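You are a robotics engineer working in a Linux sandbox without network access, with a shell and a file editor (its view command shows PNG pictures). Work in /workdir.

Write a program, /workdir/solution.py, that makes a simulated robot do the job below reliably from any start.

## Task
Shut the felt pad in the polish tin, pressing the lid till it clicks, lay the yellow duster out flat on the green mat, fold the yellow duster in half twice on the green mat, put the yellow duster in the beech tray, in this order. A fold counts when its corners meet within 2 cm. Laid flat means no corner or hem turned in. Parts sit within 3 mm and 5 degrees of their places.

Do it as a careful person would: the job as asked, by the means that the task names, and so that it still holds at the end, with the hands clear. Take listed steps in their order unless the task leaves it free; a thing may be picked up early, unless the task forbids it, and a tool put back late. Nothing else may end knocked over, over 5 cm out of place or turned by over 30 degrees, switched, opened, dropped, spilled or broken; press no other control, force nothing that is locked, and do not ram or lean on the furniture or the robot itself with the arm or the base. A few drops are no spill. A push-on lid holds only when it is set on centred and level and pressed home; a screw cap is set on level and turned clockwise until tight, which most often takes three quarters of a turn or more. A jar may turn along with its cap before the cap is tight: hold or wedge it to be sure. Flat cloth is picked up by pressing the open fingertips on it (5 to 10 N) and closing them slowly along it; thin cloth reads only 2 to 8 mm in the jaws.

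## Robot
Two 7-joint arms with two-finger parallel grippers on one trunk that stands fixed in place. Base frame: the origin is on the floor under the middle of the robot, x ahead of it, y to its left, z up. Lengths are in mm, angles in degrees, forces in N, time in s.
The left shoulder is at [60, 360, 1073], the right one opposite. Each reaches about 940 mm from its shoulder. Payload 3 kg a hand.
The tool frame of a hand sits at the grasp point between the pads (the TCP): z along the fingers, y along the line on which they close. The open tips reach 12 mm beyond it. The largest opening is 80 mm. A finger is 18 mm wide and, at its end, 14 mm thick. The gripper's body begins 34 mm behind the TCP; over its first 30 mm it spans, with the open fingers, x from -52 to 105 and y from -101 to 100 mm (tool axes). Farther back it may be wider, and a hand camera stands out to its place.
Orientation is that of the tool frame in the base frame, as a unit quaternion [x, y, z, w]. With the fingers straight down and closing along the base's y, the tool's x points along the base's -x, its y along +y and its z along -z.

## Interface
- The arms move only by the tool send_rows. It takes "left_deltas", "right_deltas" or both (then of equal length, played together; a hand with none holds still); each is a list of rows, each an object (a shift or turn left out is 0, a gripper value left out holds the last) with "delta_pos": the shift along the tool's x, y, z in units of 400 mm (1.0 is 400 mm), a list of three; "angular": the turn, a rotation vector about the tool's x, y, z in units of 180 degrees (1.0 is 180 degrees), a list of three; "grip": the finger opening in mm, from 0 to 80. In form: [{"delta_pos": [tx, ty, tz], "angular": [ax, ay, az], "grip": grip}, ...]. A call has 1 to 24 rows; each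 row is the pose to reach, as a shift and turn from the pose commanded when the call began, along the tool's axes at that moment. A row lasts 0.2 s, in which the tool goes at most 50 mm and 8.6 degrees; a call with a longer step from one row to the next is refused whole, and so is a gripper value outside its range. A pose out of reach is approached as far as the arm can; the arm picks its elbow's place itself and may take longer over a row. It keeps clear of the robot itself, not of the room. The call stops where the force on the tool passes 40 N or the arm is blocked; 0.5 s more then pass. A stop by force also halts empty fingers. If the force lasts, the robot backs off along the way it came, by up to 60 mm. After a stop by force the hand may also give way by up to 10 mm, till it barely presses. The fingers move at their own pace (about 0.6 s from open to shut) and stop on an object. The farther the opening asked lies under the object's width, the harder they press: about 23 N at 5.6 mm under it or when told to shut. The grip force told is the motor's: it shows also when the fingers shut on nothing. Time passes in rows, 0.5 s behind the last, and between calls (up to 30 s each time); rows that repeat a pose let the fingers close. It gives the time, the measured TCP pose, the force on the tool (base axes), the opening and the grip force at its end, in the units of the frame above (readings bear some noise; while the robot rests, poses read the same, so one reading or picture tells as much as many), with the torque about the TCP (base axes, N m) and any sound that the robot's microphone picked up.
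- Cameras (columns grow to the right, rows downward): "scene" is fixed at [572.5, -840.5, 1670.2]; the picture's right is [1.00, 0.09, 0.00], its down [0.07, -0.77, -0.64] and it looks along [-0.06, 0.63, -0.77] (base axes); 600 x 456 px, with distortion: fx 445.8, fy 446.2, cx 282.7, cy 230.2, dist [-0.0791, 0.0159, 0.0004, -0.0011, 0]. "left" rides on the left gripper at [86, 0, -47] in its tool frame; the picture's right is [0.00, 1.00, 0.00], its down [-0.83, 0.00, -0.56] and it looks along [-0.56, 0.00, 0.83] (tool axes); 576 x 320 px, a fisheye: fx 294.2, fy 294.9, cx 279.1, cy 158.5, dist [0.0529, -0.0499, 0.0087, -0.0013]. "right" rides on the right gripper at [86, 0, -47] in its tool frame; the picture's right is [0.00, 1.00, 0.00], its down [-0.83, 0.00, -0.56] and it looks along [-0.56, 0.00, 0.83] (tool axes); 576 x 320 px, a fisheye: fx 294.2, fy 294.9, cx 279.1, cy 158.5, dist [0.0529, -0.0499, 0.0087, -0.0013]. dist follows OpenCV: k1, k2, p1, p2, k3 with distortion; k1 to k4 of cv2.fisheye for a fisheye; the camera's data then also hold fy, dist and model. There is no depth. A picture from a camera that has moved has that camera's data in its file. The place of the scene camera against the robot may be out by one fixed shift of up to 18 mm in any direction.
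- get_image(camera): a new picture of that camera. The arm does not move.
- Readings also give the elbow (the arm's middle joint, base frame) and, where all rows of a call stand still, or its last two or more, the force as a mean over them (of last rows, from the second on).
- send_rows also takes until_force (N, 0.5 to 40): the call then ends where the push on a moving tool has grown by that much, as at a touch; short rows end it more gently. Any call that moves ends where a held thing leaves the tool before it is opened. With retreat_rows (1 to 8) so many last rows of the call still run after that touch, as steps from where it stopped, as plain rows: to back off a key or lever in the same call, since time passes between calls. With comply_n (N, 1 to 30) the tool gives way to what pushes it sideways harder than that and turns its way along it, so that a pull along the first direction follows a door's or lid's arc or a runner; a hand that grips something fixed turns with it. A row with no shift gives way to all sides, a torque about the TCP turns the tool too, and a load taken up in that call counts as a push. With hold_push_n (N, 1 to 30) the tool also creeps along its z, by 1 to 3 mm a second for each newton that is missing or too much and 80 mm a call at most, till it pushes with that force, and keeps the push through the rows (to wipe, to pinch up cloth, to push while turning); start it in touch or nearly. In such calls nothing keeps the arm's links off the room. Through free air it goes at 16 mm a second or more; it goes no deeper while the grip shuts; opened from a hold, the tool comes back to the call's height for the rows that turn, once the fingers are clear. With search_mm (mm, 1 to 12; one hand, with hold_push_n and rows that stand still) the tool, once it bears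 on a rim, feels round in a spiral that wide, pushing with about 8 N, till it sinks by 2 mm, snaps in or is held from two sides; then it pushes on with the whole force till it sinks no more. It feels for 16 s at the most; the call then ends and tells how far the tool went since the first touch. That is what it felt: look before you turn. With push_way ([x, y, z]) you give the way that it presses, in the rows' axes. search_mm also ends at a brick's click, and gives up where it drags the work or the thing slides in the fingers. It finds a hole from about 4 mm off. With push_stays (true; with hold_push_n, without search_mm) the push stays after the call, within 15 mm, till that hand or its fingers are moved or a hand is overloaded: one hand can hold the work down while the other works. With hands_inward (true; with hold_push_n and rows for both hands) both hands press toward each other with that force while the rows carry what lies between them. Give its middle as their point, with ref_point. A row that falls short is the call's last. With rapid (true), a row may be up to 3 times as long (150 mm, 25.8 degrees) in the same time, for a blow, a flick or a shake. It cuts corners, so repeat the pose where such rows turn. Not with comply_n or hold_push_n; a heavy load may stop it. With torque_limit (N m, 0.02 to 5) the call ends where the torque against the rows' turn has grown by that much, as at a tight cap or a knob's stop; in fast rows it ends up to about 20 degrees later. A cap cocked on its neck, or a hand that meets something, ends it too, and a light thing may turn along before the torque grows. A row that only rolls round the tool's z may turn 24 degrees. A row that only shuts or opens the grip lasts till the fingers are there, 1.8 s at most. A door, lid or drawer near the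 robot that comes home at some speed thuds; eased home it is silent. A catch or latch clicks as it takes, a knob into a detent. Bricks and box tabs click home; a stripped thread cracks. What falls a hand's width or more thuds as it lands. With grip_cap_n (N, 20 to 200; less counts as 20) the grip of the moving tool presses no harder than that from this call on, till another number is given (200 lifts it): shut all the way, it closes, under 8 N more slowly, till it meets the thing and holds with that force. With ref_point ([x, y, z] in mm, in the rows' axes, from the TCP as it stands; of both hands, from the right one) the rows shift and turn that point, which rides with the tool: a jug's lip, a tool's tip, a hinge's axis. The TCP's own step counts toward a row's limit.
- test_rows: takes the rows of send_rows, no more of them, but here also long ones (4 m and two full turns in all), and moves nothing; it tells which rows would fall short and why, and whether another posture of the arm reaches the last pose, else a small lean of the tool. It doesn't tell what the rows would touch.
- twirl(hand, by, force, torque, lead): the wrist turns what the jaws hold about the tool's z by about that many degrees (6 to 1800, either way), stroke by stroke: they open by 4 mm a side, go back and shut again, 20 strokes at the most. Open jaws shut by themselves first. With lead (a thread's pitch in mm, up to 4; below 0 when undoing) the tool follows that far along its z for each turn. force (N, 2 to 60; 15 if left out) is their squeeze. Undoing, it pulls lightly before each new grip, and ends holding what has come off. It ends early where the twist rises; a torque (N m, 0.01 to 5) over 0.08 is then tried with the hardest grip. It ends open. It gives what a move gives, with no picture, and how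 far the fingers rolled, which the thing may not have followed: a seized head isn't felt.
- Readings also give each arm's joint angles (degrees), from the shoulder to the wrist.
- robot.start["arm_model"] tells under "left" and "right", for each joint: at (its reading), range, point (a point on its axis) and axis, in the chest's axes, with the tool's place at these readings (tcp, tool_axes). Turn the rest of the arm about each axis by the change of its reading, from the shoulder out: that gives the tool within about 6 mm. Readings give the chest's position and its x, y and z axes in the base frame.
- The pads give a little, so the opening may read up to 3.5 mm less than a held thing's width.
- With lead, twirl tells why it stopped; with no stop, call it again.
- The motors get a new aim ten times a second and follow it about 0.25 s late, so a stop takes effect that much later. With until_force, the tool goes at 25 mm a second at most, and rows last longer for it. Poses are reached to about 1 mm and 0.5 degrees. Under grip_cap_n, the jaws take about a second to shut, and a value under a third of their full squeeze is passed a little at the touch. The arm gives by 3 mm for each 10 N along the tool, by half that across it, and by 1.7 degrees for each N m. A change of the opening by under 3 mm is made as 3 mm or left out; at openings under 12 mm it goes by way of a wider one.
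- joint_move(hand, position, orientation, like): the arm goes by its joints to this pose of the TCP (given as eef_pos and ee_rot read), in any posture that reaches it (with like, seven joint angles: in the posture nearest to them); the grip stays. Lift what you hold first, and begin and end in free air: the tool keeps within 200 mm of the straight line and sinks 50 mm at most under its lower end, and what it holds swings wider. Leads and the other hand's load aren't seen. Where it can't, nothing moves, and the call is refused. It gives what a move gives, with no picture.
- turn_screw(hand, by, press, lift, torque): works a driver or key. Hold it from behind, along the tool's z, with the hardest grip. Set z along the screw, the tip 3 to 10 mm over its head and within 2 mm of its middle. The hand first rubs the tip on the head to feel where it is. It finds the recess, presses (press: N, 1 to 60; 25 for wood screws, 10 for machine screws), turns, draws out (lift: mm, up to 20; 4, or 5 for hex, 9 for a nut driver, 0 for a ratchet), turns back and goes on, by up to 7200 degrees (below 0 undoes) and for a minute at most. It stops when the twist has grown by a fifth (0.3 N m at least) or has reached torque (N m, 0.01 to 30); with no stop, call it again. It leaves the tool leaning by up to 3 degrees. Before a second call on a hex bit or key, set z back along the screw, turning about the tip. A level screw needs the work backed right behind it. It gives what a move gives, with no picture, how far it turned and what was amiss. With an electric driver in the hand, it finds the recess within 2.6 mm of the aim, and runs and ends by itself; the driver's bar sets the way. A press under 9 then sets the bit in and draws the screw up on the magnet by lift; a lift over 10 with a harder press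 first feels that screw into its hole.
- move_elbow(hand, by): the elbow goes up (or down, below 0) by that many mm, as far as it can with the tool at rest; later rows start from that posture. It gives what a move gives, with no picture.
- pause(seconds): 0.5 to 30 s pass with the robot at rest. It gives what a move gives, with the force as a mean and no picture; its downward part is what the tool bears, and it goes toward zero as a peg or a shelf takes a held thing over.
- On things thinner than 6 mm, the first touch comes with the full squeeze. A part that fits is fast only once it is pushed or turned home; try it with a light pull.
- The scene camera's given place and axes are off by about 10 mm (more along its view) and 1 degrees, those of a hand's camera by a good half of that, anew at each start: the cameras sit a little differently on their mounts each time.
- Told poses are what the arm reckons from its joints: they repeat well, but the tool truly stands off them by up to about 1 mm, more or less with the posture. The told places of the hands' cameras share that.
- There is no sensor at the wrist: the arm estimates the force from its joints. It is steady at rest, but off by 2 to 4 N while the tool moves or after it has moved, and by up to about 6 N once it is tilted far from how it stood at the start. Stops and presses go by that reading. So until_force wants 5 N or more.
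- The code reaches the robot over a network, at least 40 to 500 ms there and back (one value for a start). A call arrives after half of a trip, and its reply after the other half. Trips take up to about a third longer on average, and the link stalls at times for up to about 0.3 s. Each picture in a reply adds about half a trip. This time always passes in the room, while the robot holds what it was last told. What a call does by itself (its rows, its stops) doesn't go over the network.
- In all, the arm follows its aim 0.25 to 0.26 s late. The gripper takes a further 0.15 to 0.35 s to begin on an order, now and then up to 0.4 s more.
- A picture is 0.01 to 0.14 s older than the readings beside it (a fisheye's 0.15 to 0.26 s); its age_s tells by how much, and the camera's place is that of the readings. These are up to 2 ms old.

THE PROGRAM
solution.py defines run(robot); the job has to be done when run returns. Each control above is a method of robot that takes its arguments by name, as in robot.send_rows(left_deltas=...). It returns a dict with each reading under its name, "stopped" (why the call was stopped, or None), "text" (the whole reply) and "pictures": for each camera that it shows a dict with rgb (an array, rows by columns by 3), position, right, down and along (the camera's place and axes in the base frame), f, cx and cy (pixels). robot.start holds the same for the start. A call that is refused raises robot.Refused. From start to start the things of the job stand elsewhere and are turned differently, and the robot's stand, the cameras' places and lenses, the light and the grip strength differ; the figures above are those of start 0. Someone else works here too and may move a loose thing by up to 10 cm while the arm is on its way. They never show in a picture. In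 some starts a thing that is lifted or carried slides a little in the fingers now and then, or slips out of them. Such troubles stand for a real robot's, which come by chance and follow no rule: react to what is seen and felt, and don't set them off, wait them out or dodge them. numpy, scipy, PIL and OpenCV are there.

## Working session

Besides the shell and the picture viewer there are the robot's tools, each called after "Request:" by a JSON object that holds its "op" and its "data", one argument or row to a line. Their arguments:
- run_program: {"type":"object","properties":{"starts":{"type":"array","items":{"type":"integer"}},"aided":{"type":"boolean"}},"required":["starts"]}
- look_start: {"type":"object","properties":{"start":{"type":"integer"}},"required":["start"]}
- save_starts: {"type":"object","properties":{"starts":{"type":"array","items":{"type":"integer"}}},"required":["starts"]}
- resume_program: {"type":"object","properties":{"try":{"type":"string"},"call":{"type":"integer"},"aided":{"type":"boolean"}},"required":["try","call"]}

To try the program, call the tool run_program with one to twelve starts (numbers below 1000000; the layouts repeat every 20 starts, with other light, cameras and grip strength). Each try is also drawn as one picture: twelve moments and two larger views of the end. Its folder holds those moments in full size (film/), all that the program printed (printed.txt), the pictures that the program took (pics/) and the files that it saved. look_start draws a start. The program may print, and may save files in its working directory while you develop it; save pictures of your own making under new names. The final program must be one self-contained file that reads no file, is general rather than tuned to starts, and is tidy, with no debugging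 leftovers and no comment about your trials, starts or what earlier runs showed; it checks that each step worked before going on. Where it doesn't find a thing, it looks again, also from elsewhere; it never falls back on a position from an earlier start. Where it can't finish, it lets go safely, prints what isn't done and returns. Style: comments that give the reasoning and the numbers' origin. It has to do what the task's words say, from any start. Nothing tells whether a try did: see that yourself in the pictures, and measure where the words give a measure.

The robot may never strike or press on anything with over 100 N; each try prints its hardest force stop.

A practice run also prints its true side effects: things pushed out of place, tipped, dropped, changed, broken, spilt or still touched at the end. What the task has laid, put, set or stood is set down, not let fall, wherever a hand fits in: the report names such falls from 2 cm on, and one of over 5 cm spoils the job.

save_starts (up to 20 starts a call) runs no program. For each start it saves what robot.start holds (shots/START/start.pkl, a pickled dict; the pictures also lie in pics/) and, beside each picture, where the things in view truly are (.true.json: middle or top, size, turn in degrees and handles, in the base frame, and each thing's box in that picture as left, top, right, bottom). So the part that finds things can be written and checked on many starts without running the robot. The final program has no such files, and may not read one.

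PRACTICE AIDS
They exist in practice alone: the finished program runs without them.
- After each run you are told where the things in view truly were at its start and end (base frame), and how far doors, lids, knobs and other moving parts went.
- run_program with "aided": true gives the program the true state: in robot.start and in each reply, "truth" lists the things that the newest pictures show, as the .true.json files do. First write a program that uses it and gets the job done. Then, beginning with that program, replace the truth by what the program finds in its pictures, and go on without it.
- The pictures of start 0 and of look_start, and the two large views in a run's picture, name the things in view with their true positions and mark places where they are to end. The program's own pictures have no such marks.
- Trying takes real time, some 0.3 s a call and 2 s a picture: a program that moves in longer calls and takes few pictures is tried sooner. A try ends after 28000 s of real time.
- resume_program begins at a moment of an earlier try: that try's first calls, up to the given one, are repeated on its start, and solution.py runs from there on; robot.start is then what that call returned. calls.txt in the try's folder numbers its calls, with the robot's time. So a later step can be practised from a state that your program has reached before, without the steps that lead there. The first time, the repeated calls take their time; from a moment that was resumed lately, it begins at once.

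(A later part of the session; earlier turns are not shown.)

```bash
cd /workdir; cat fin/c_vision.py
```

```text
# ---------------------------------------------------------------- pictures

# Colours are told apart by r = log(R/G) and b = log(B/G), taken relative to the grey bench, which
# neither exposure nor shadow changes much. Typical (r, b): mat (-0.3, -0.2), tray (0.3, -0.3),
# board (0.2, -0.1), duster (0.2, -0.65), inside of the tin (0.35, -0.75), lid and tin (0.8, -0.1).
COLOURS = {
    'grey': lambda r, b: (abs(r) < 0.11) & (abs(b) < 0.12),
    'green': lambda r, b: (r < -0.13) & (b < -0.04),
    'wood': lambda r, b: (r > 0.1) & (r < 0.55) & (r + b > -0.2),
    'yellow': lambda r, b: (r > 0.04) & (b < -0.28) & (r + b < -0.17),
    'amber': lambda r, b: (r > 0.12) & (b < -0.25),
    'pale': lambda r, b: (abs(r) < 0.22) & (abs(b) < 0.28),
    'red': lambda r, b: (r > 0.35) & (b > -0.4),
}
# Edges are located in plain sums of R, G and B, in which blur moves an edge to neither side.
LIGHT, REDNESS, WARMTH, DARK_RED = np.ones(3) / 3, np.array([1, -1, 0.0]), np.array([1, 0, -1.0]), np.array([-1, 0, 0.0])
NO_BLUE = np.array([2 / 3, 0, -1])           # high for both the amber and the black inside the tin, low for steel


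def chroma(rgb):
    logs = np.log(rgb + 4.0)       # the 4 counts keep the grain of dark pixels from swinging the ratios
    return logs[..., 0] - logs[..., 1], logs[..., 2] - logs[..., 1]


def bench_white(rgb):
    """Gains that make the bench grey: it is the commonest bright, nearly neutral colour in a wide view."""
    smooth = cv2.GaussianBlur(np.float32(rgb), (0, 0), 2)
    r, b = chroma(smooth)
    mode = np.zeros(2)
    for radius in (0.22, 0.16, 0.12, 0.08, 0.06):
        weight = (np.hypot(r - mode[0], b - mode[1]) < radius) * smooth[..., 1] ** 2 + 1e-9
        mode = np.array([np.average(r, weights=weight), np.average(b, weights=weight)])
    return np.float32([np.exp(-mode[0]), 1, np.exp(-mode[1])])


class Picture:
    """A picture from a hand's fisheye camera, read at points of the base frame."""

    def __init__(self, shot, white, mount):
        self.shot = shot
        self.rgb = cv2.GaussianBlur(np.float32(shot['rgb']), (0, 0), 0.8) * white
        self.remount(mount)

    def remount(self, mount):
        """mount: how the camera truly sits against its told place, as a shift and a turn in its own axes."""
        told = np.array([self.shot['right'], self.shot['down'], self.shot['along']], float)
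        self.origin = np.array(self.shot['position'], float) + mount[:3] @ told
        self.axes = Rotation.from_rotvec(mount[3:], degrees=True).as_matrix() @ told

    def sight(self, points):
        """The points in the camera's own axes."""
        return (points - self.origin) @ self.axes.T

    def colour(self, points):
        """R, G, B at the points; NaN where they are out of the picture."""
        shot, q = self.shot, self.sight(points)
        off = np.hypot(q[..., 0], q[..., 1]) + 1e-9
        angle = np.arctan2(off, q[..., 2])
        scale = angle * (1 + sum(k * angle ** (2 * i + 2) for i, k in enumerate(shot['dist']))) / off
        column = np.where(angle < 1.15, shot['f'] * scale * q[..., 0] + shot['cx'], -9)   # the lens model's range
        row = shot['fy'] * scale * q[..., 1] + shot['cy']
        shape = (-1, column.shape[-1])
        values = cv2.remap(self.rgb, np.float32(column).reshape(shape), np.float32(row).reshape(shape),
                           cv2.INTER_LINEAR, borderMode=cv2.BORDER_CONSTANT, borderValue=(np.nan,) * 3)
        return values.reshape(q.shape)

    def in_plain_view(self, points):
        """Whether all points are in the picture and above the open fingers, which begin 17 degrees under its axis."""
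        q = self.sight(points)
        behind_finger = (q[:, 1] > 0.29 * q[:, 2]) & (abs(q[:, 0]) > 0.25 * q[:, 2])
        return not (behind_finger.any() or np.isnan(self.colour(points)).any())

    def shows(self, name, points):
        return COLOURS[name](*chroma(self.colour(points)))

    def blobs(self, name, centre, reach, z, cell=2.0):
        """Outlines (level points) of the patches of a colour on the plane z around a place, largest first."""
        grid = plane(centre, reach, z, cell)
        mask = cv2.morphologyEx(np.uint8(self.shows(name, grid)), cv2.MORPH_OPEN, np.ones((3, 3), np.uint8))
        contours = cv2.findContours(mask, cv2.RETR_EXTERNAL, cv2.CHAIN_APPROX_NONE)[0]
        return [grid[c[:, 0, 1], c[:, 0, 0]] * [1, 1, 0] for c in sorted(contours, key=cv2.contourArea, reverse=True)]

    def edges(self, channel, points, normals, reach):
        """Where, along each normal, the channel falls most steeply, and how steeply (0 where unseen)."""
        pixel = np.median(np.linalg.norm(points - self.origin, axis=1)) / self.shot['f']
        steps = np.arange(-reach - 3 * pixel, reach + 3 * pixel, pixel / 3)
        profile = self.colour(points[:, None] + steps[:, None] * normals[:, None]) @ channel
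        fall = np.nan_to_num(-gaussian_filter1d(profile, 2.5, axis=1, order=1, mode='nearest')) * 3
        peak = np.argmax(fall[:, 9:-9], axis=1) + 9
        before, top, after = (fall[np.arange(len(points)), peak + k] for k in (-1, 0, 1))
        shift = np.clip((after - before) / (2 * np.maximum(2 * top - before - after, 1e-6)), -1, 1)
        return steps[peak] + shift * pixel / 3, top

    def silhouette(self, points, normals, low, high):
        """An upright wall shows its foot on the side that faces the camera, and its top on the other."""
        facing = np.sum((self.origin - points) * normals, axis=1) > 0
        return points + np.where(facing, low, high)[:, None] * Z


def plane(centre, reach, z, cell):
    steps = np.arange(-reach, reach + cell / 2, cell)
    x, y = np.meshgrid(centre[0] + steps, centre[1] + steps)
    return np.stack([x, y, np.full_like(x, z)], axis=-1)


def area(outline):
    return cv2.contourArea(np.float32(outline[:, :2]))


def robust_fit(design, offsets, scale):
    """Least squares that gives up on the points that lie well over `scale` off. Also marks those that fit."""
    fit = np.zeros(design.shape[1])
    for widen in (8, 4, 2, 1, 1, 1):
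        weight = 1 / (1 + ((offsets - design @ fit) / (scale * widen)) ** 2)
        fit = np.linalg.lstsq(design * weight[:, None], offsets * weight, rcond=1e-3)[0]
    return fit, abs(offsets - design @ fit) < 2 * scale


# ---------------------------------------------------------------- finding the things

def find_mat(pictures, centre, reach):
    """Rough extent of the mat: the bounds of the large green patches. Things on it only cut into its sides."""
    patches = [o for p in pictures for o in p.blobs('green', centre, reach, BENCH, 4.0)[:1] if area(o) > 200 ** 2]
    if not patches:
        return None
    points = np.vstack(patches)
    low, high = np.percentile(points, 2, axis=0), np.percentile(points, 98, axis=0)
    return Box((low + high) / 2, 0, *MAT)


def calibrate(pictures, mat):
    """Fit both cameras' mounts and the mat's place so that all pictures agree on where the mat's sides are.

    The told camera places are out by some 6 mm and 0.6 degrees, several times what the lid and the hems
    allow. Turning the hand between pictures separates a camera's shift from the mat's; changing its height
    separates shift from tilt. Returns the mounts, the mat and the typical miss in pixels."""
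    guess = np.concatenate([np.zeros(12), mat.centre[:2]])
    for reach in (24, 5):
        points, normals = mat.rim()
        seen = []
        for hand, picture in pictures:
            offset, steep = picture.edges(DARK_RED, points + BENCH * Z, normals, reach)
            found = points + BENCH * Z + offset[:, None] * normals
            keep = (steep > 3) & picture.shows('green', found - 7 * normals) & picture.shows('grey', found + 7 * normals)
            seen.append((HANDS.index(hand), picture, picture.sight(found[keep]), normals[keep], points[keep] - mat.centre))

        def misses(trial):
            parts = [0.2 * trial[:12] / np.tile([6, 6, 6, 0.6, 0.6, 0.6], 2)]     # a weak pull to the told places
            for index, picture, rays, outward, rim in seen:
                picture.remount(trial[6 * index:6 * index + 6])
                rays = rays @ picture.axes
                rays = rays * ((BENCH - picture.origin[2]) / rays[:, 2:])
                miss = np.sum((picture.origin + rays - flat(trial[12:]) - rim) * outward, axis=1)
                parts.append(miss * picture.shot['f'] / np.linalg.norm(rays, axis=1))
            return np.concatenate(parts)

        for scale in (4.0, 0.5):
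            guess = least_squares(misses, guess, loss='cauchy', f_scale=scale).x
        left = abs(misses(guess)[12:])
        mat = Box(guess[12:], 0, *MAT)
    return dict(zip(HANDS, guess[:12].reshape(2, 6))), mat, np.median(left) if len(left) > 300 else np.inf


def find_bench_edge(pictures, mat):
    """x of the bench's near edge: the drop in brightness beyond the grey strip in front of the mat."""
    points = mat.centre + BENCH * Z - (mat.long / 2 + 28) * X + np.linspace(-200, 200, 80)[:, None] * Y
    found = []
    for picture in pictures:
        offset, steep = picture.edges(LIGHT, points, np.tile(-X, (len(points), 1)), 18)
        edge = points - offset[:, None] * X
        found += list(edge[(steep > 4) & picture.shows('grey', edge + 7 * X), 0])
    return float(np.median(found)) if len(found) > 20 else None


def find_tray(picture, near, reach=350):
    for outline in picture.blobs('wood', near, reach, BENCH + TRAY_HIGH / 2):
        box = Box.around(outline)
        if max(abs(box.long - TRAY_SIDE), abs(box.wide - TRAY_SIDE)) > 30:
            continue
        for search in (14, 5):
            box = Box(box.centre, box.angle, TRAY_SIDE, TRAY_SIDE)
            points, normals = box.rim(40)
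            offset, steep = picture.edges(WARMTH, picture.silhouette(points, normals, BENCH, BENCH + TRAY_HIGH), normals, search)
            lever = np.cross(points - box.centre, normals)[:, 2] * np.radians(1)
            keep = steep > 2
            fit, good = robust_fit(np.c_[normals[:, :2], lever, np.ones(len(lever))][keep], offset[keep], 1.2)
            box = Box(box.centre + flat(fit), box.angle + fit[2], TRAY_SIDE, TRAY_SIDE)
        if good.sum() > 70:
            return box
    return None


def find_board(picture, near):
    """The rectangle that covers most wood and least bench or mat. What the duster hides counts for nothing."""
    def best(centre, reach, cell, angles):
        fits = []
        for angle in angles:
            grid = plane(np.zeros(3), reach, 0, cell) @ [heading(angle), heading(angle + 90), Z] + centre + (BENCH + BOARD_HIGH) * Z
            r, b = chroma(picture.colour(grid))
            wood, bare = COLOURS['wood'](r, b), COLOURS['grey'](r, b) | COLOURS['green'](r, b)
            size = int(BOARD[0] / cell), int(BOARD[1] / cell)
            wood, bare = (cv2.blur(np.float32(mask), size, borderType=cv2.BORDER_CONSTANT) for mask in (wood, bare))
            peak = np.unravel_index(np.argmax(wood - bare), wood.shape)
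            fits.append((wood[peak], bare[peak], Box(grid[peak], angle, *BOARD)))
        return max(fits, key=lambda fit: fit[0] - fit[1])

    board = best(near, 400, 170 / 35, range(-40, 41, 4))[2]
    wood, bare, board = best(board.centre, 205, 170 / 85, board.angle + np.arange(-4, 4.1, 0.5))
    # Glare makes up to a sixth of the polished top look bare. The tray is of wood too, but lies beyond the mat.
    sound = wood > 0.25 and bare < 0.2 and board.centre[1] > near[1] - 200
    return board if sound and picture.in_plain_view(board.corners() + (BENCH + BOARD_HIGH) * Z) else None


def find_duster(picture, near, high):
    """Outline of the duster, taken to lie so high above the bench, or None."""
    patches = picture.blobs('yellow', near, 400, BENCH + high, 1.5)
    return patches[0] if patches and area(patches[0]) > 110 ** 2 else None


def corners_of(outline):
    """The points that lie farthest along the box's diagonals: near right, far right, far left, near left."""
    box = Box.around(outline)
    return np.array([outline[np.argmax(outline @ (a * box.along + b * box.across))]
                     for a, b in ((-1, -1), (1, -1), (1, 1), (-1, 1))])


def blunt_corners(outline):
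    """Which corners are turned in. 8 mm from its tip a right angle is 16 mm wide, and blur adds up to 7 mm."""
    corners = corners_of(outline)
    ways = [unit(corner - corners.mean(axis=0)) for corner in corners]
    return [index for index, (corner, way) in enumerate(zip(corners, ways))
            if np.ptp(outline[(corner - outline) @ way < 8] @ left_of(way)) > 27]


class Ring(NamedTuple):
    """An outline of a round thing: an upright wall from `foot` to `top` above the bench, across which `channel` falls."""
    radius: float
    foot: float
    top: float
    channel: np.ndarray
    near_only: bool = False        # only the side toward the camera shows it


class Round(NamedTuple):
    """A round thing shows a disc of its colour that stands out by `contrast` in a sum of the logs of R, G and B."""
    radius: float
    high: float
    colour: str
    logs: tuple
    contrast: float
    rings: list


TIN_WALL = [Ring(TIN_RADIUS, 0, 0, REDNESS, True), Ring(TIN_RADIUS, TIN_RED, TIN_RED, -REDNESS, True)]
TIN_RINGS = TIN_WALL + [Ring(TIN_MOUTH, TIN_HIGH, TIN_HIGH, NO_BLUE)]
ROUND = {
    'pad': Round(PAD_RADIUS, PAD_HIGH, 'pale', (0.5, 0.5, 0), 0.06, [Ring(PAD_RADIUS, PAD_HIGH, PAD_HIGH, LIGHT)]),
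    'lid': Round(LID_RADIUS, LID_HIGH, 'red', (1, -2, 1), 0.3, [Ring(LID_RADIUS, 0, LID_HIGH, REDNESS)]),
    'empty tin': Round(TIN_MOUTH, TIN_HIGH, 'amber', (0, 1, -1), 0.2, TIN_RINGS),
    'filled tin': Round(PAD_RADIUS, TIN_HIGH - 2, 'pale', (0.5, 0.5, 0), 0.06, TIN_RINGS),
    'shut tin': Round(LID_RADIUS, SHUT_HIGH, 'red', (1, -2, 1), 0.3,
                      [Ring(LID_RADIUS, SHUT_HIGH - LID_HIGH, SHUT_HIGH, REDNESS)]),
}


def discs(picture, thing, near, reach):
    """Places where a disc of the thing's size stands out on most sides, the clearest first."""
    grid = plane(near, reach, BENCH + thing.high, 2.0)
    value = cv2.GaussianBlur(np.log(picture.colour(grid) + 4) @ thing.logs, (0, 0), 0.8)

    def around(radius):
        shifts = np.int_(np.round(radius / 2 * heading(np.arange(0.0, 360, 30))[:, :2]))
        return np.array([np.roll(value, shift, (1, 0)) for shift in shifts])

    # The weakest third of the directions is left out: the thing's own wall shows there.
    contrast = np.sort(np.nan_to_num(around(thing.radius - 5) - around(thing.radius + 5)), axis=0)[4:].mean(axis=0) \
        * (np.sort(np.nan_to_num(value - around(thing.radius + 5)), axis=0)[4] > thing.contrast)
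    peaks = (contrast > thing.contrast) & (contrast == cv2.dilate(contrast, np.ones((21, 21), np.uint8)))
    peaks &= cv2.blur(np.float32(picture.shows(thing.colour, grid)), (9, 9)) > 0.6
    return [flat(p) for p in grid[peaks][np.argsort(-contrast[peaks])]]


def fit_rings(picture, centre, rings):
    """Centre of a round thing from its outlines, and the share of their points that agree with it."""
    normals = heading(np.arange(0.0, 360, 5))
    pixel = length(picture.origin - centre - BENCH * Z) / picture.shot['f']
    for search in (8.0, 4.0, 2.0):
        toward = flat(picture.origin - centre)
        facing = normals @ toward > max(TIN_RADIUS + 8, 0.35 * length(toward))     # from straight above, no wall shows
        design, offsets, total = [], [], 0
        for ring in rings:
            if ring.near_only and not facing.any():
                continue
            chosen = normals[facing] if ring.near_only else normals
            points = picture.silhouette(centre + ring.radius * chosen, chosen, BENCH + ring.foot, BENCH + ring.top)
            offset, steep = picture.edges(ring.channel, points, chosen, search)
            keep = steep > max(1.5, 0.25 * np.percentile(steep, 75))
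            design.append(chosen[keep, :2])
            offsets.append(offset[keep])
            total += len(chosen)
        if not total:
            return centre, 0.0
        fit, good = robust_fit(np.vstack(design), np.concatenate(offsets), 0.3 * pixel + search / 5)
        centre = centre + flat(fit)
    return centre, good.sum() / total


def find_round(picture, name, near, reach):
    """Centre of the pad, the lid or the tin, or None. Discs propose places; the outlines decide."""
    fits = [fit_rings(picture, place, ROUND[name].rings) for place in discs(picture, ROUND[name], near, reach)[:12]]
    centre, share = max(fits, key=lambda fit: fit[1], default=(None, 0))
    return centre if share > 0.62 else None      # a like thing of another height agrees in three fifths of the points at most
```

```bash
cd /workdir; sed -n 1,420p fin/d_job.py
```

```text
# ---------------------------------------------------------------- planning

class Grasp(NamedTuple):
    """How a round thing is taken: height of the TCP above the bench, jaw opening before, grip force."""
    high: float
    opening: float
    force: float


# The pad is held by its upper edge so that it hangs into the tin while the tips stay above the rim.
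# The lid is held with the tips 4 mm above its skirt's edge.
GRASPS = {'pad': Grasp(22.5, 56, 20), 'lid': Grasp(16, 74, 40), 'tin': Grasp(34, 74, 40)}
CARRY = BENCH + 78                 # a held pad passes 15 mm over the tin's rim, and has not far to fall


def plan_grasp(place, grasp, lean, others, tray, yaw_now, spare):
    """The reachable aim at a round thing that keeps fingers and palm clearest of its neighbours, or None."""
    fingers = [(x, side * (grasp.opening / 2 + y), TIP) for x in (-9, 9) for y in (0, FINGER) for side in (-1, 1)]
    palm = [(x, y, -34) for x in (-52, 0, 52, 105) for y in (-100, -50, 0, 50, 100)]
    choices = []
    for yaw in bearing(place - shoulder('right')) + np.arange(20, 201, 10):      # within the last joint's range
        aim = Aim(place + (BENCH + grasp.high) * Z, yaw, pitch=lean)
        if spare_reach('right', aim) > spare:
            room = min(min([max(tray.gap(p), p[2] - BENCH - TRAY_HIGH)] +
                           [max(length(flat(p) - other) - LID_RADIUS, p[2] - BENCH - high) for other, high in others])
                       for p in aim.at + aim.turn().apply(fingers + palm))
            choices.append((abs(yaw - yaw_now) / 100 - min(room, 8), aim))
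    return min(choices, key=lambda choice: choice[0], default=(None, None))[1]


def tray_at(x, y, angle):
    return Box((x, y), angle, TRAY_SIDE, TRAY_SIDE)


def right_of(tray, limit):
    """Poses of the tray that lie just to the right of y = limit."""
    return [tray_at(tray.centre[0] + forward, limit - tray_at(0, 0, angle).corners()[:, 1].max(), angle)
            for angle in (tray.angle, tray.angle / 2, 0) for forward in range(-30, 201, 10)]


def plan_tray_route(tray, ends, tin):
    """The stops of the shortest way, straight or round a corner, to slide the tray past the tin to one of the ends, or None."""
    routes = []
    for end in ends:
        for route in ([end], [tray_at(end.centre[0], tray.centre[1], end.angle), end],
                      [tray_at(tray.centre[0], end.centre[1], tray.angle), end]):
            legs = list(zip([tray] + route, route))
            gap = min(a.toward(b, share).gap(tin) - LID_RADIUS for a, b in legs for share in np.linspace(0.1, 1, 10))
            cost = sum(length(b.centre - a.centre) + abs(b.angle - a.angle) + 30 for a, b in legs)
            if gap > 8:
                routes.append((cost + 20 * max(0, 20 - gap), route))
    return min(routes, key=lambda route: route[0], default=(None, None))[1]


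def is_flat(outline, leeway):
    """With 3 mm of leeway the duster is taut and square. Even with 9 mm, a hem turned in by 15 mm shortens a side too much."""
    corners = corners_of(outline)
    sides = np.linalg.norm(corners - np.roll(corners, 1, axis=0), axis=1)
    diagonals = np.linalg.norm(corners[:2] - corners[2:], axis=1)
    return sides.min() > CLOTH - 4 - leeway and diagonals.min() > CLOTH * 2 ** 0.5 - 2 - leeway \
        and np.ptp(diagonals) < 5 + leeway and area(outline) > 0.95 * CLOTH ** 2


def upright(hand, at, turned=0.0, grip=None):
    """Fingers straight down and closing along x, with the camera on the outer side, away from the other hand."""
    return Aim(at, turned - 90 * SIDE[hand], grip=grip)


def other(hand):
    return HANDS[hand == 'left']


# ---------------------------------------------------------------- the job

ON_CLOTH = BENCH + TIP + 3         # TCP height at which upright fingertips just meet the cloth


class Job:
    def __init__(self, robot):
        self.arms = Arms(robot)
        self.white, self.mount = {}, dict.fromkeys(HANDS, np.zeros(6))
        self.mat = self.edge = self.tray = self.lane = self.hem_line = self.duster = None
        self.places = {}           # where the pad, the lid and the tin were last seen
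        self.held = self.width = None      # the aim at which the round thing in the right hand was taken, and its reading
        self.tray_moves, self.tray_way_home, self.tin_home = [], [], None

    # ------------------------------------------------------------ looking

    def look(self, hand):
        shot = self.arms.shot(hand)
        if hand not in self.white:
            self.white[hand] = bench_white(shot['rgb'])
        return Picture(shot, self.white[hand], self.mount[hand])

    def view(self, hand, aim):
        """A picture from the aim, or from as near to it as the arm gets."""
        aim = within_reach(hand, aim)
        self.stand_aside(other(hand), aim.at)
        self.arms.fly(hand, aim, 10)
        return self.look(hand)

    def stand_aside(self, hand, place):
        """Keep a hand out of the way, and out of the picture, of the other one when that goes to the place."""
        if SIDE[hand] * (self.arms.pose(hand).at - place)[1] < 370:
            self.arms.fly(hand, Aim(np.array([480, place[1] + 400 * SIDE[hand], BENCH + 270]), -60 * SIDE[hand]), 20)

    def search(self, what, hand, aims, finder):
        """Look from one place after another until the finder has the thing."""
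        for aim in aims:
            found = finder(self.view(hand, aim))
            if found is not None:
                return found
        raise Unfinished(f'{what} is nowhere to be seen')

    def overhead(self, place, yaw, pitch=20):
        """From 370 mm up and pitched by 20 degrees, a camera sees 195 mm to either side of the TCP past the fingers."""
        return [Aim(flat(place) + [dx, dy, BENCH + 370], yaw + turn, pitch=pitch, grip=80)
                for dx, dy, turn in ((0, 0, 0), (0, -70, 0), (0, 70, 0), (-70, 0, -np.sign(yaw) * 60), (70, 0, 0))]

    def survey(self):
        """Find the mat, calibrate both cameras on it, and find the bench's near edge."""
        for shift in (0, 100 * Y, -100 * X - 100 * Y):
            self.arms.move({hand: Aim(np.array([560, 280 * SIDE[hand], BENCH + 390]) + shift, 0, pitch=30, grip=80)
                            for hand in HANDS}, within=20)
            pictures = [(hand, self.look(hand)) for hand in HANDS]
            mat = find_mat([picture for _, picture in pictures], 550 * X, 450)
            if mat is None:
                continue
            for hand in HANDS:
                for forward, high, yaw, pitch in ((0, 300, 80, 20), (170, 160, 0, 20), (-130, 160, 0, 20),
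                                                  (-150, 150, -90, 10), (0, 370, -90, 20)):
                    aim = Aim(mat.centre + [forward, 0, BENCH + high], yaw * SIDE[hand], pitch=pitch)
                    pictures.append((hand, self.view(hand, aim)))
            mount, self.mat, miss = calibrate(pictures, mat)
            self.edge = find_bench_edge([picture for _, picture in pictures], self.mat)
            if miss < 0.6 and self.edge is not None:
                self.mount = mount
                return
        raise Unfinished('the mat and the edge of the bench could not be made out')

    def see_tray(self):
        near = self.tray.centre if self.tray else self.mat.centre + [-50, -280, 0]
        self.tray = self.search('the tray', 'right', self.overhead(near, 0), lambda picture: find_tray(picture, near))
        return self.tray

    def see_board(self):
        near = self.mat.centre + [40, 240, 0]
        return self.search('the board', 'left', self.overhead(near, -90), lambda picture: find_board(picture, near))

    def see_duster(self, near, high=2.0):
        """The whole outline of the duster, seen by whichever hand gets above it."""
        for _ in range(4):
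            # Near the trunk the arms are cramped, and the pictures are wide enough along x.
            spot = np.array([max(near[0], self.mat.centre[0] - 60), near[1], 0])
            hand = 'left' if spare_reach('left', self.overhead(spot, -90)[0]) > 25 else 'right'

            def finder(picture):
                outline = find_duster(picture, near, high)
                return None if outline is None else (outline, picture)
            outline, picture = self.search('the duster', hand, self.overhead(spot, -90 * SIDE[hand]), finder)
            near = Box.around(outline).centre
            if picture.in_plain_view(near + (outline - near) * 1.04 + (BENCH + high) * Z):
                break
        self.duster = near
        return outline

    # ------------------------------------------------------------ the tin

    def seek(self, name):
        """Find a round thing anywhere on the right part of the bench."""
        aims = [Aim(self.mat.centre + [dx, dy, BENCH + 340], yaw, pitch=10)
                for dx, dy, yaw in ((110, -320, 0), (150, -330, 90), (150, -150, 45), (-30, -300, 0))]
        self.places[name.split()[-1]] = self.search(
            f'the {name}', 'right', aims, lambda picture: find_round(picture, name, self.mat.centre + [150, -300, 0], 340))

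    def grasp_at(self, key, place, grasp, lean, spare=12):
        others = [(spot, SHUT_HIGH if name == 'tin' else PAD_HIGH) for name, spot in self.places.items() if name != key]
        return plan_grasp(place, grasp, lean, others, self.tray, self.arms.pose('right').yaw, spare)

    def travel(self, aim):
        """To a place among the small things, at a height that clears them all."""
        self.arms.rise('right', CARRY)
        self.arms.move({'right': aim._replace(at=flat(aim.at) + CARRY * Z)}, step=30)

    def close_look(self, aim):
        """From 40 mm behind the place, it shows in the middle of the picture and clear of what the hand holds."""
        self.travel(within_reach('right', aim._replace(at=flat(aim.at) + 40 * heading(aim.yaw) + CARRY * Z)))
        return self.look('right')

    def approach(self, name, grasp, target=None):
        """The aim at a round thing, once a close look finds it where it was last seen. It may get moved meanwhile.

        Far things need the hand to lean outward, and what is taken with a lean is level only at that lean."""
        key = name.split()[-1]
        for _ in range(6):
            leans = [self.held.pitch] if self.held else (0, 10, 20, 30)
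            plans = (self.grasp_at(key, self.places[key], grasp, lean) for lean in leans
                     if target is None or self.grasp_at(key, target, grasp, lean))
            aim = next(filter(None, plans), None)
            if aim is None:
                raise Unfinished(f'the {name} is out of reach')
            found = find_round(self.close_look(aim), name, self.places[key], 120)
            if found is None:
                self.seek(name)
                continue
            moved, self.places[key] = length(found - self.places[key]), found
            if moved < 6:
                return aim._replace(at=found + aim.at[2] * Z)
        raise Unfinished(f'the {name} does not stay in one place')

    def take(self, name, target):
        """Take hold of a round thing, in a way that also reaches the target."""
        grasp = GRASPS[name.split()[-1]]
        self.arms.grip(['right'], grasp.opening)
        aim = self.approach(name, grasp, target)
        self.travel(aim)
        self.arms.move({'right': aim.shifted(32 * Z)}, within=0.8)
        if self.arms.feel({'right': aim}, 10):
            raise Unfinished(f'a finger landed on the {name}')
        self.arms.grip(['right'], 0, grasp.force)
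        if abs(self.arms.opening('right') + 1.5 - 2 * ROUND[name].radius) > 5:      # the pads give a little
            raise Unfinished(f'the {name} is not in the jaws')
        self.held, self.width = aim, self.arms.opening('right')

    def holds(self):
        return self.held is not None and self.arms.opening('right') > self.width - 4

    def bring(self, name, aim):
        """Carry what is held to above the aim, and make sure that it has not slipped out."""
        self.travel(aim)
        if not self.holds():
            raise Unfinished(f'the {name} slipped from the hand')

    def release(self):
        self.held = None
        self.arms.grip(['right'], min(80, self.arms.opening('right') + 16))
        self.arms.rise('right', CARRY)

    def set_down(self, aim):
        self.travel(aim)
        self.arms.move({'right': aim.shifted(20 * Z)})
        self.arms.feel({'right': aim.shifted(-2 * Z)})
        self.release()

    def free_right_hand(self):
        """What is still held goes back to where it was taken."""
        if self.holds():
            self.set_down(self.held)
        else:
            self.release()

    def draw_closer(self, key):
        """A thing at the very end of the arm's reach is gripped by its near half, leaning steeply, and slid nearer."""
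        place, grasp = self.places[key], Grasp(19, GRASPS[key].opening + 6, 20)      # the tips' lowest edge 4 mm over the bench
        out = unit(place - shoulder('right'))
        aim = next(filter(None, (self.grasp_at(key, place - short * out, grasp, 44, -3) for short in range(0, 17, 2))), None)
        if aim is None:
            raise Unfinished(f'the {key} is out of reach')
        self.arms.grip(['right'], grasp.opening)
        self.travel(aim)
        self.arms.feel({'right': aim}, 10)
        self.arms.grip(['right'], 0, grasp.force)
        self.arms.move({'right': aim.shifted(-45 * out)}, step=10)
        self.places[key] = place - 45 * out
        self.release()

    def start_over(self):
        self.free_right_hand()
        for key, place in self.places.items():
            if self.grasp_at(key, place, GRASPS['lid'], 30) is None:
                self.draw_closer(key)

    def persist(self, step, tidy, tries=4):
        """Try a step again after what went wrong has been tidied up."""
        for attempt in range(tries):
            try:
                return step()
            except Unfinished as trouble:
                if attempt == tries - 1:
                    raise
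                print(f'Trying again: {trouble}.')
                tidy()

    def put_pad_in_tin(self):
        self.see_tray()
        for name in ('empty tin', 'pad', 'lid'):
            self.seek(name)
        self.persist(self.try_pad, self.start_over)
        del self.places['pad']

    def try_pad(self):
        self.take('pad', self.places['tin'])
        aim = self.approach('empty tin', Grasp(TIN_HIGH + TIP, 40, 0))
        # The jaws are wider than the mouth: stop with the tips' lowest edge 2 mm over the rim, 11 mm above the wax.
        aim = aim.shifted((2 + TIP * (np.cos(np.radians(aim.pitch)) - 1) + 9 * np.sin(np.radians(aim.pitch))) * Z)
        self.bring('pad', aim)
        self.arms.move({'right': aim.shifted(16 * Z)}, within=0.8)
        bumped = self.arms.feel({'right': aim}, 8)
        centre, share = fit_rings(self.look('right'), self.places['tin'], TIN_WALL)
        if bumped and self.arms.pose('right').at[2] > aim.at[2] + 4 or share < 0.4 or length(centre - flat(aim.at)) > 4:
            raise Unfinished('the pad does not hang in the tin')
        self.release()
        if find_round(self.close_look(aim), 'filled tin', centre, 40) is None:
            raise Unfinished('the pad is not in the tin')

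    def shut_tin(self):
        self.persist(self.try_lid, self.start_over)
        del self.places['lid']

    def try_lid(self):
        self.take('lid', self.places['tin'])
        aim = self.approach('filled tin', GRASPS['lid']._replace(high=GRASPS['lid'].high + SHUT_HIGH - LID_HIGH))
        self.bring('lid', aim)
        self.arms.move({'right': aim.shifted(17 * Z)}, within=0.5)           # the lid goes 11 mm over the neck
        if not self.arms.feel({'right': aim.shifted(-8 * Z)}, 6):
            raise Unfinished('the lid met no tin')
        heard = str(self.arms.state.get('heard'))
        pose = self.arms.pose('right')
        self.arms.play([{'right': pose}] * 10, hold_push_n=28, push_way=list(pose.turn().inv().apply(-Z)))
        heard += str(self.arms.state.get('heard'))
        if 'snap' not in heard and 'click' not in heard:
            raise Unfinished('the lid did not click')
        self.release()
        found = find_round(self.close_look(aim), 'shut tin', self.places['tin'], 40)
        if found is None:
            raise Unfinished('the lid is not on the tin')
        self.places['tin'] = found

    # ------------------------------------------------------------ making room

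    def carry_tin(self, place):
        def step():
            self.take('shut tin', place)
            self.set_down(self.grasp_at('tin', place, GRASPS['tin'], self.held.pitch))
            self.places['tin'] = place
        self.persist(step, self.start_over)

    def slide_tray(self, route):
        """By its left wall, without lifting it."""
        def on_wall(tray, high=23):
            return Aim(tray.centre + (TRAY_SIDE - TRAY_WALL) / 2 * tray.across + (BENCH + high) * Z, tray.angle)

        def step():
            tray = self.see_tray()
            self.stand_aside('left', on_wall(route[-1]).at)
            self.arms.move({'right': on_wall(tray, 100)._replace(grip=26)}, {'right': on_wall(tray, 45)}, within=1.5)
            if self.arms.feel({'right': on_wall(tray)}, 10):
                raise Unfinished('a finger landed on the tray')
            self.arms.grip(['right'], 0)
            if self.arms.opening('right') < 3:
                raise Unfinished("the tray's wall is not in the jaws")
            self.arms.move(*({'right': on_wall(stop)} for stop in route), step=20, turn=4)
            self.tray = route[-1]
            self.release()
            if length(self.see_tray().centre - route[-1].centre) > 12:
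                raise Unfinished('the tray did not follow the hand')
        self.persist(step, self.release, 3)

    def plan_tray_moves(self, home, tin):
        """Routes of the tray out of the lane, from there to where both hands reach into it, and home again, or None.

        That berth is 32 mm to the right of the folded duster. It keeps 37 mm from the bench's edge, where the camera
        of a hand that hooks the duster comes down low; nearer than x = 470 the right elbow would fold up fully."""
        berths = [tray_at(max(self.edge + 155, 470) + forward, self.hem_line - 230, 0) for forward in (30, 20, 10, 0)]
        berth = next((berth for berth in berths if berth.gap(tin) > LID_RADIUS + 15), berths[-1])
        limit = self.lane[1] - 190
        out = plan_tray_route(home, right_of(home, limit), tin) if home.corners()[:, 1].max() > limit + 3 else []
        if out is None:
            return None
        over, back = (plan_tray_route(start, [berth], tin) for start in (([home] + out)[-1], home))
        return over and back and (out, over, back[-2::-1] + [home])

    def make_room(self):
        """Board and tray overlap the mat. Choose a lane for the duster between them and clear its right side.

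        The duster sweeps 175 mm to either side of the lane. Within these bounds of the lane it lies wholly
        on the mat, and the board need never be pushed by more than the 5 cm that are allowed."""
        board = self.see_board()
        self.lane = self.mat.centre + np.clip(board.corners()[:, 1].min() - self.mat.centre[1] - 175, -30, 15) * Y
        # A wrist gets stuck within 230 mm of its shoulder, so hems are hooked as near the robot's middle as lane and mat allow.
        self.hem_line = np.clip(20, self.lane[1] - 25, min(self.lane[1] + 85, self.mat.centre[1] + 115))
        tray, tin = self.see_tray(), self.places['tin']
        swept = Box(self.lane, 0, 350, 330)
        for spot in [tin] + [tin + far * heading(way) for far in range(20, 201, 20) for way in (-90, -45, 0)]:
            clear = swept.gap(spot) > LID_RADIUS and (spot is tin or (
                tray.gap(spot) > 60 and self.grasp_at('tin', spot, GRASPS['tin'], 0) and spot[1] > self.mat.centre[1] - 460))
            moves = clear and self.plan_tray_moves(tray, spot)
            if moves:
                break
        else:
            raise Unfinished('there is no room for the duster')
        out, *self.tray_moves = moves
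        if spot is not tin:
            self.tin_home = tin
            self.carry_tin(spot)
        if out:
            self.tray_way_home = out[-2::-1] + [tray]
            self.slide_tray(out)

    def put_back(self):
        if self.tray_way_home:
            route, self.tray_way_home = self.tray_way_home, []
            self.slide_tray(route)
        if self.tin_home is not None:
            place, self.tin_home = self.tin_home, None
            self.carry_tin(place)

    def push_board(self):
        """Nudge the board's nearer end out of the lane with shut fingers. It mostly turns, so its middle moves little."""
        board = self.see_board()
        need = self.lane[1] + 175 - board.corners()[:, 1].min()
        if need > 5:
            along = -np.sign(board.angle) * (140 if abs(board.angle) > 8 else 60)
            spot = board.centre - BOARD[1] / 2 * board.across + along * board.along + (BENCH + TIP + 7) * Z
            start = Aim(spot - 30 * board.across, board.angle - 180, pitch=20, grip=0)     # leaning, to reach a far end
            # The corner moves a sixth more than the spot that is pushed.
            end = start._replace(at=spot + (0.85 * need - FINGER) * board.across)
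            self.arms.move({'left': start.shifted(90 * Z)}, {'left': start})
            self.arms.move({'left': end}, step=10)
            self.arms.move({'left': end.shifted(-10 * board.across)}, {'left': end.shifted(100 * Z - 10 * board.across)})
```

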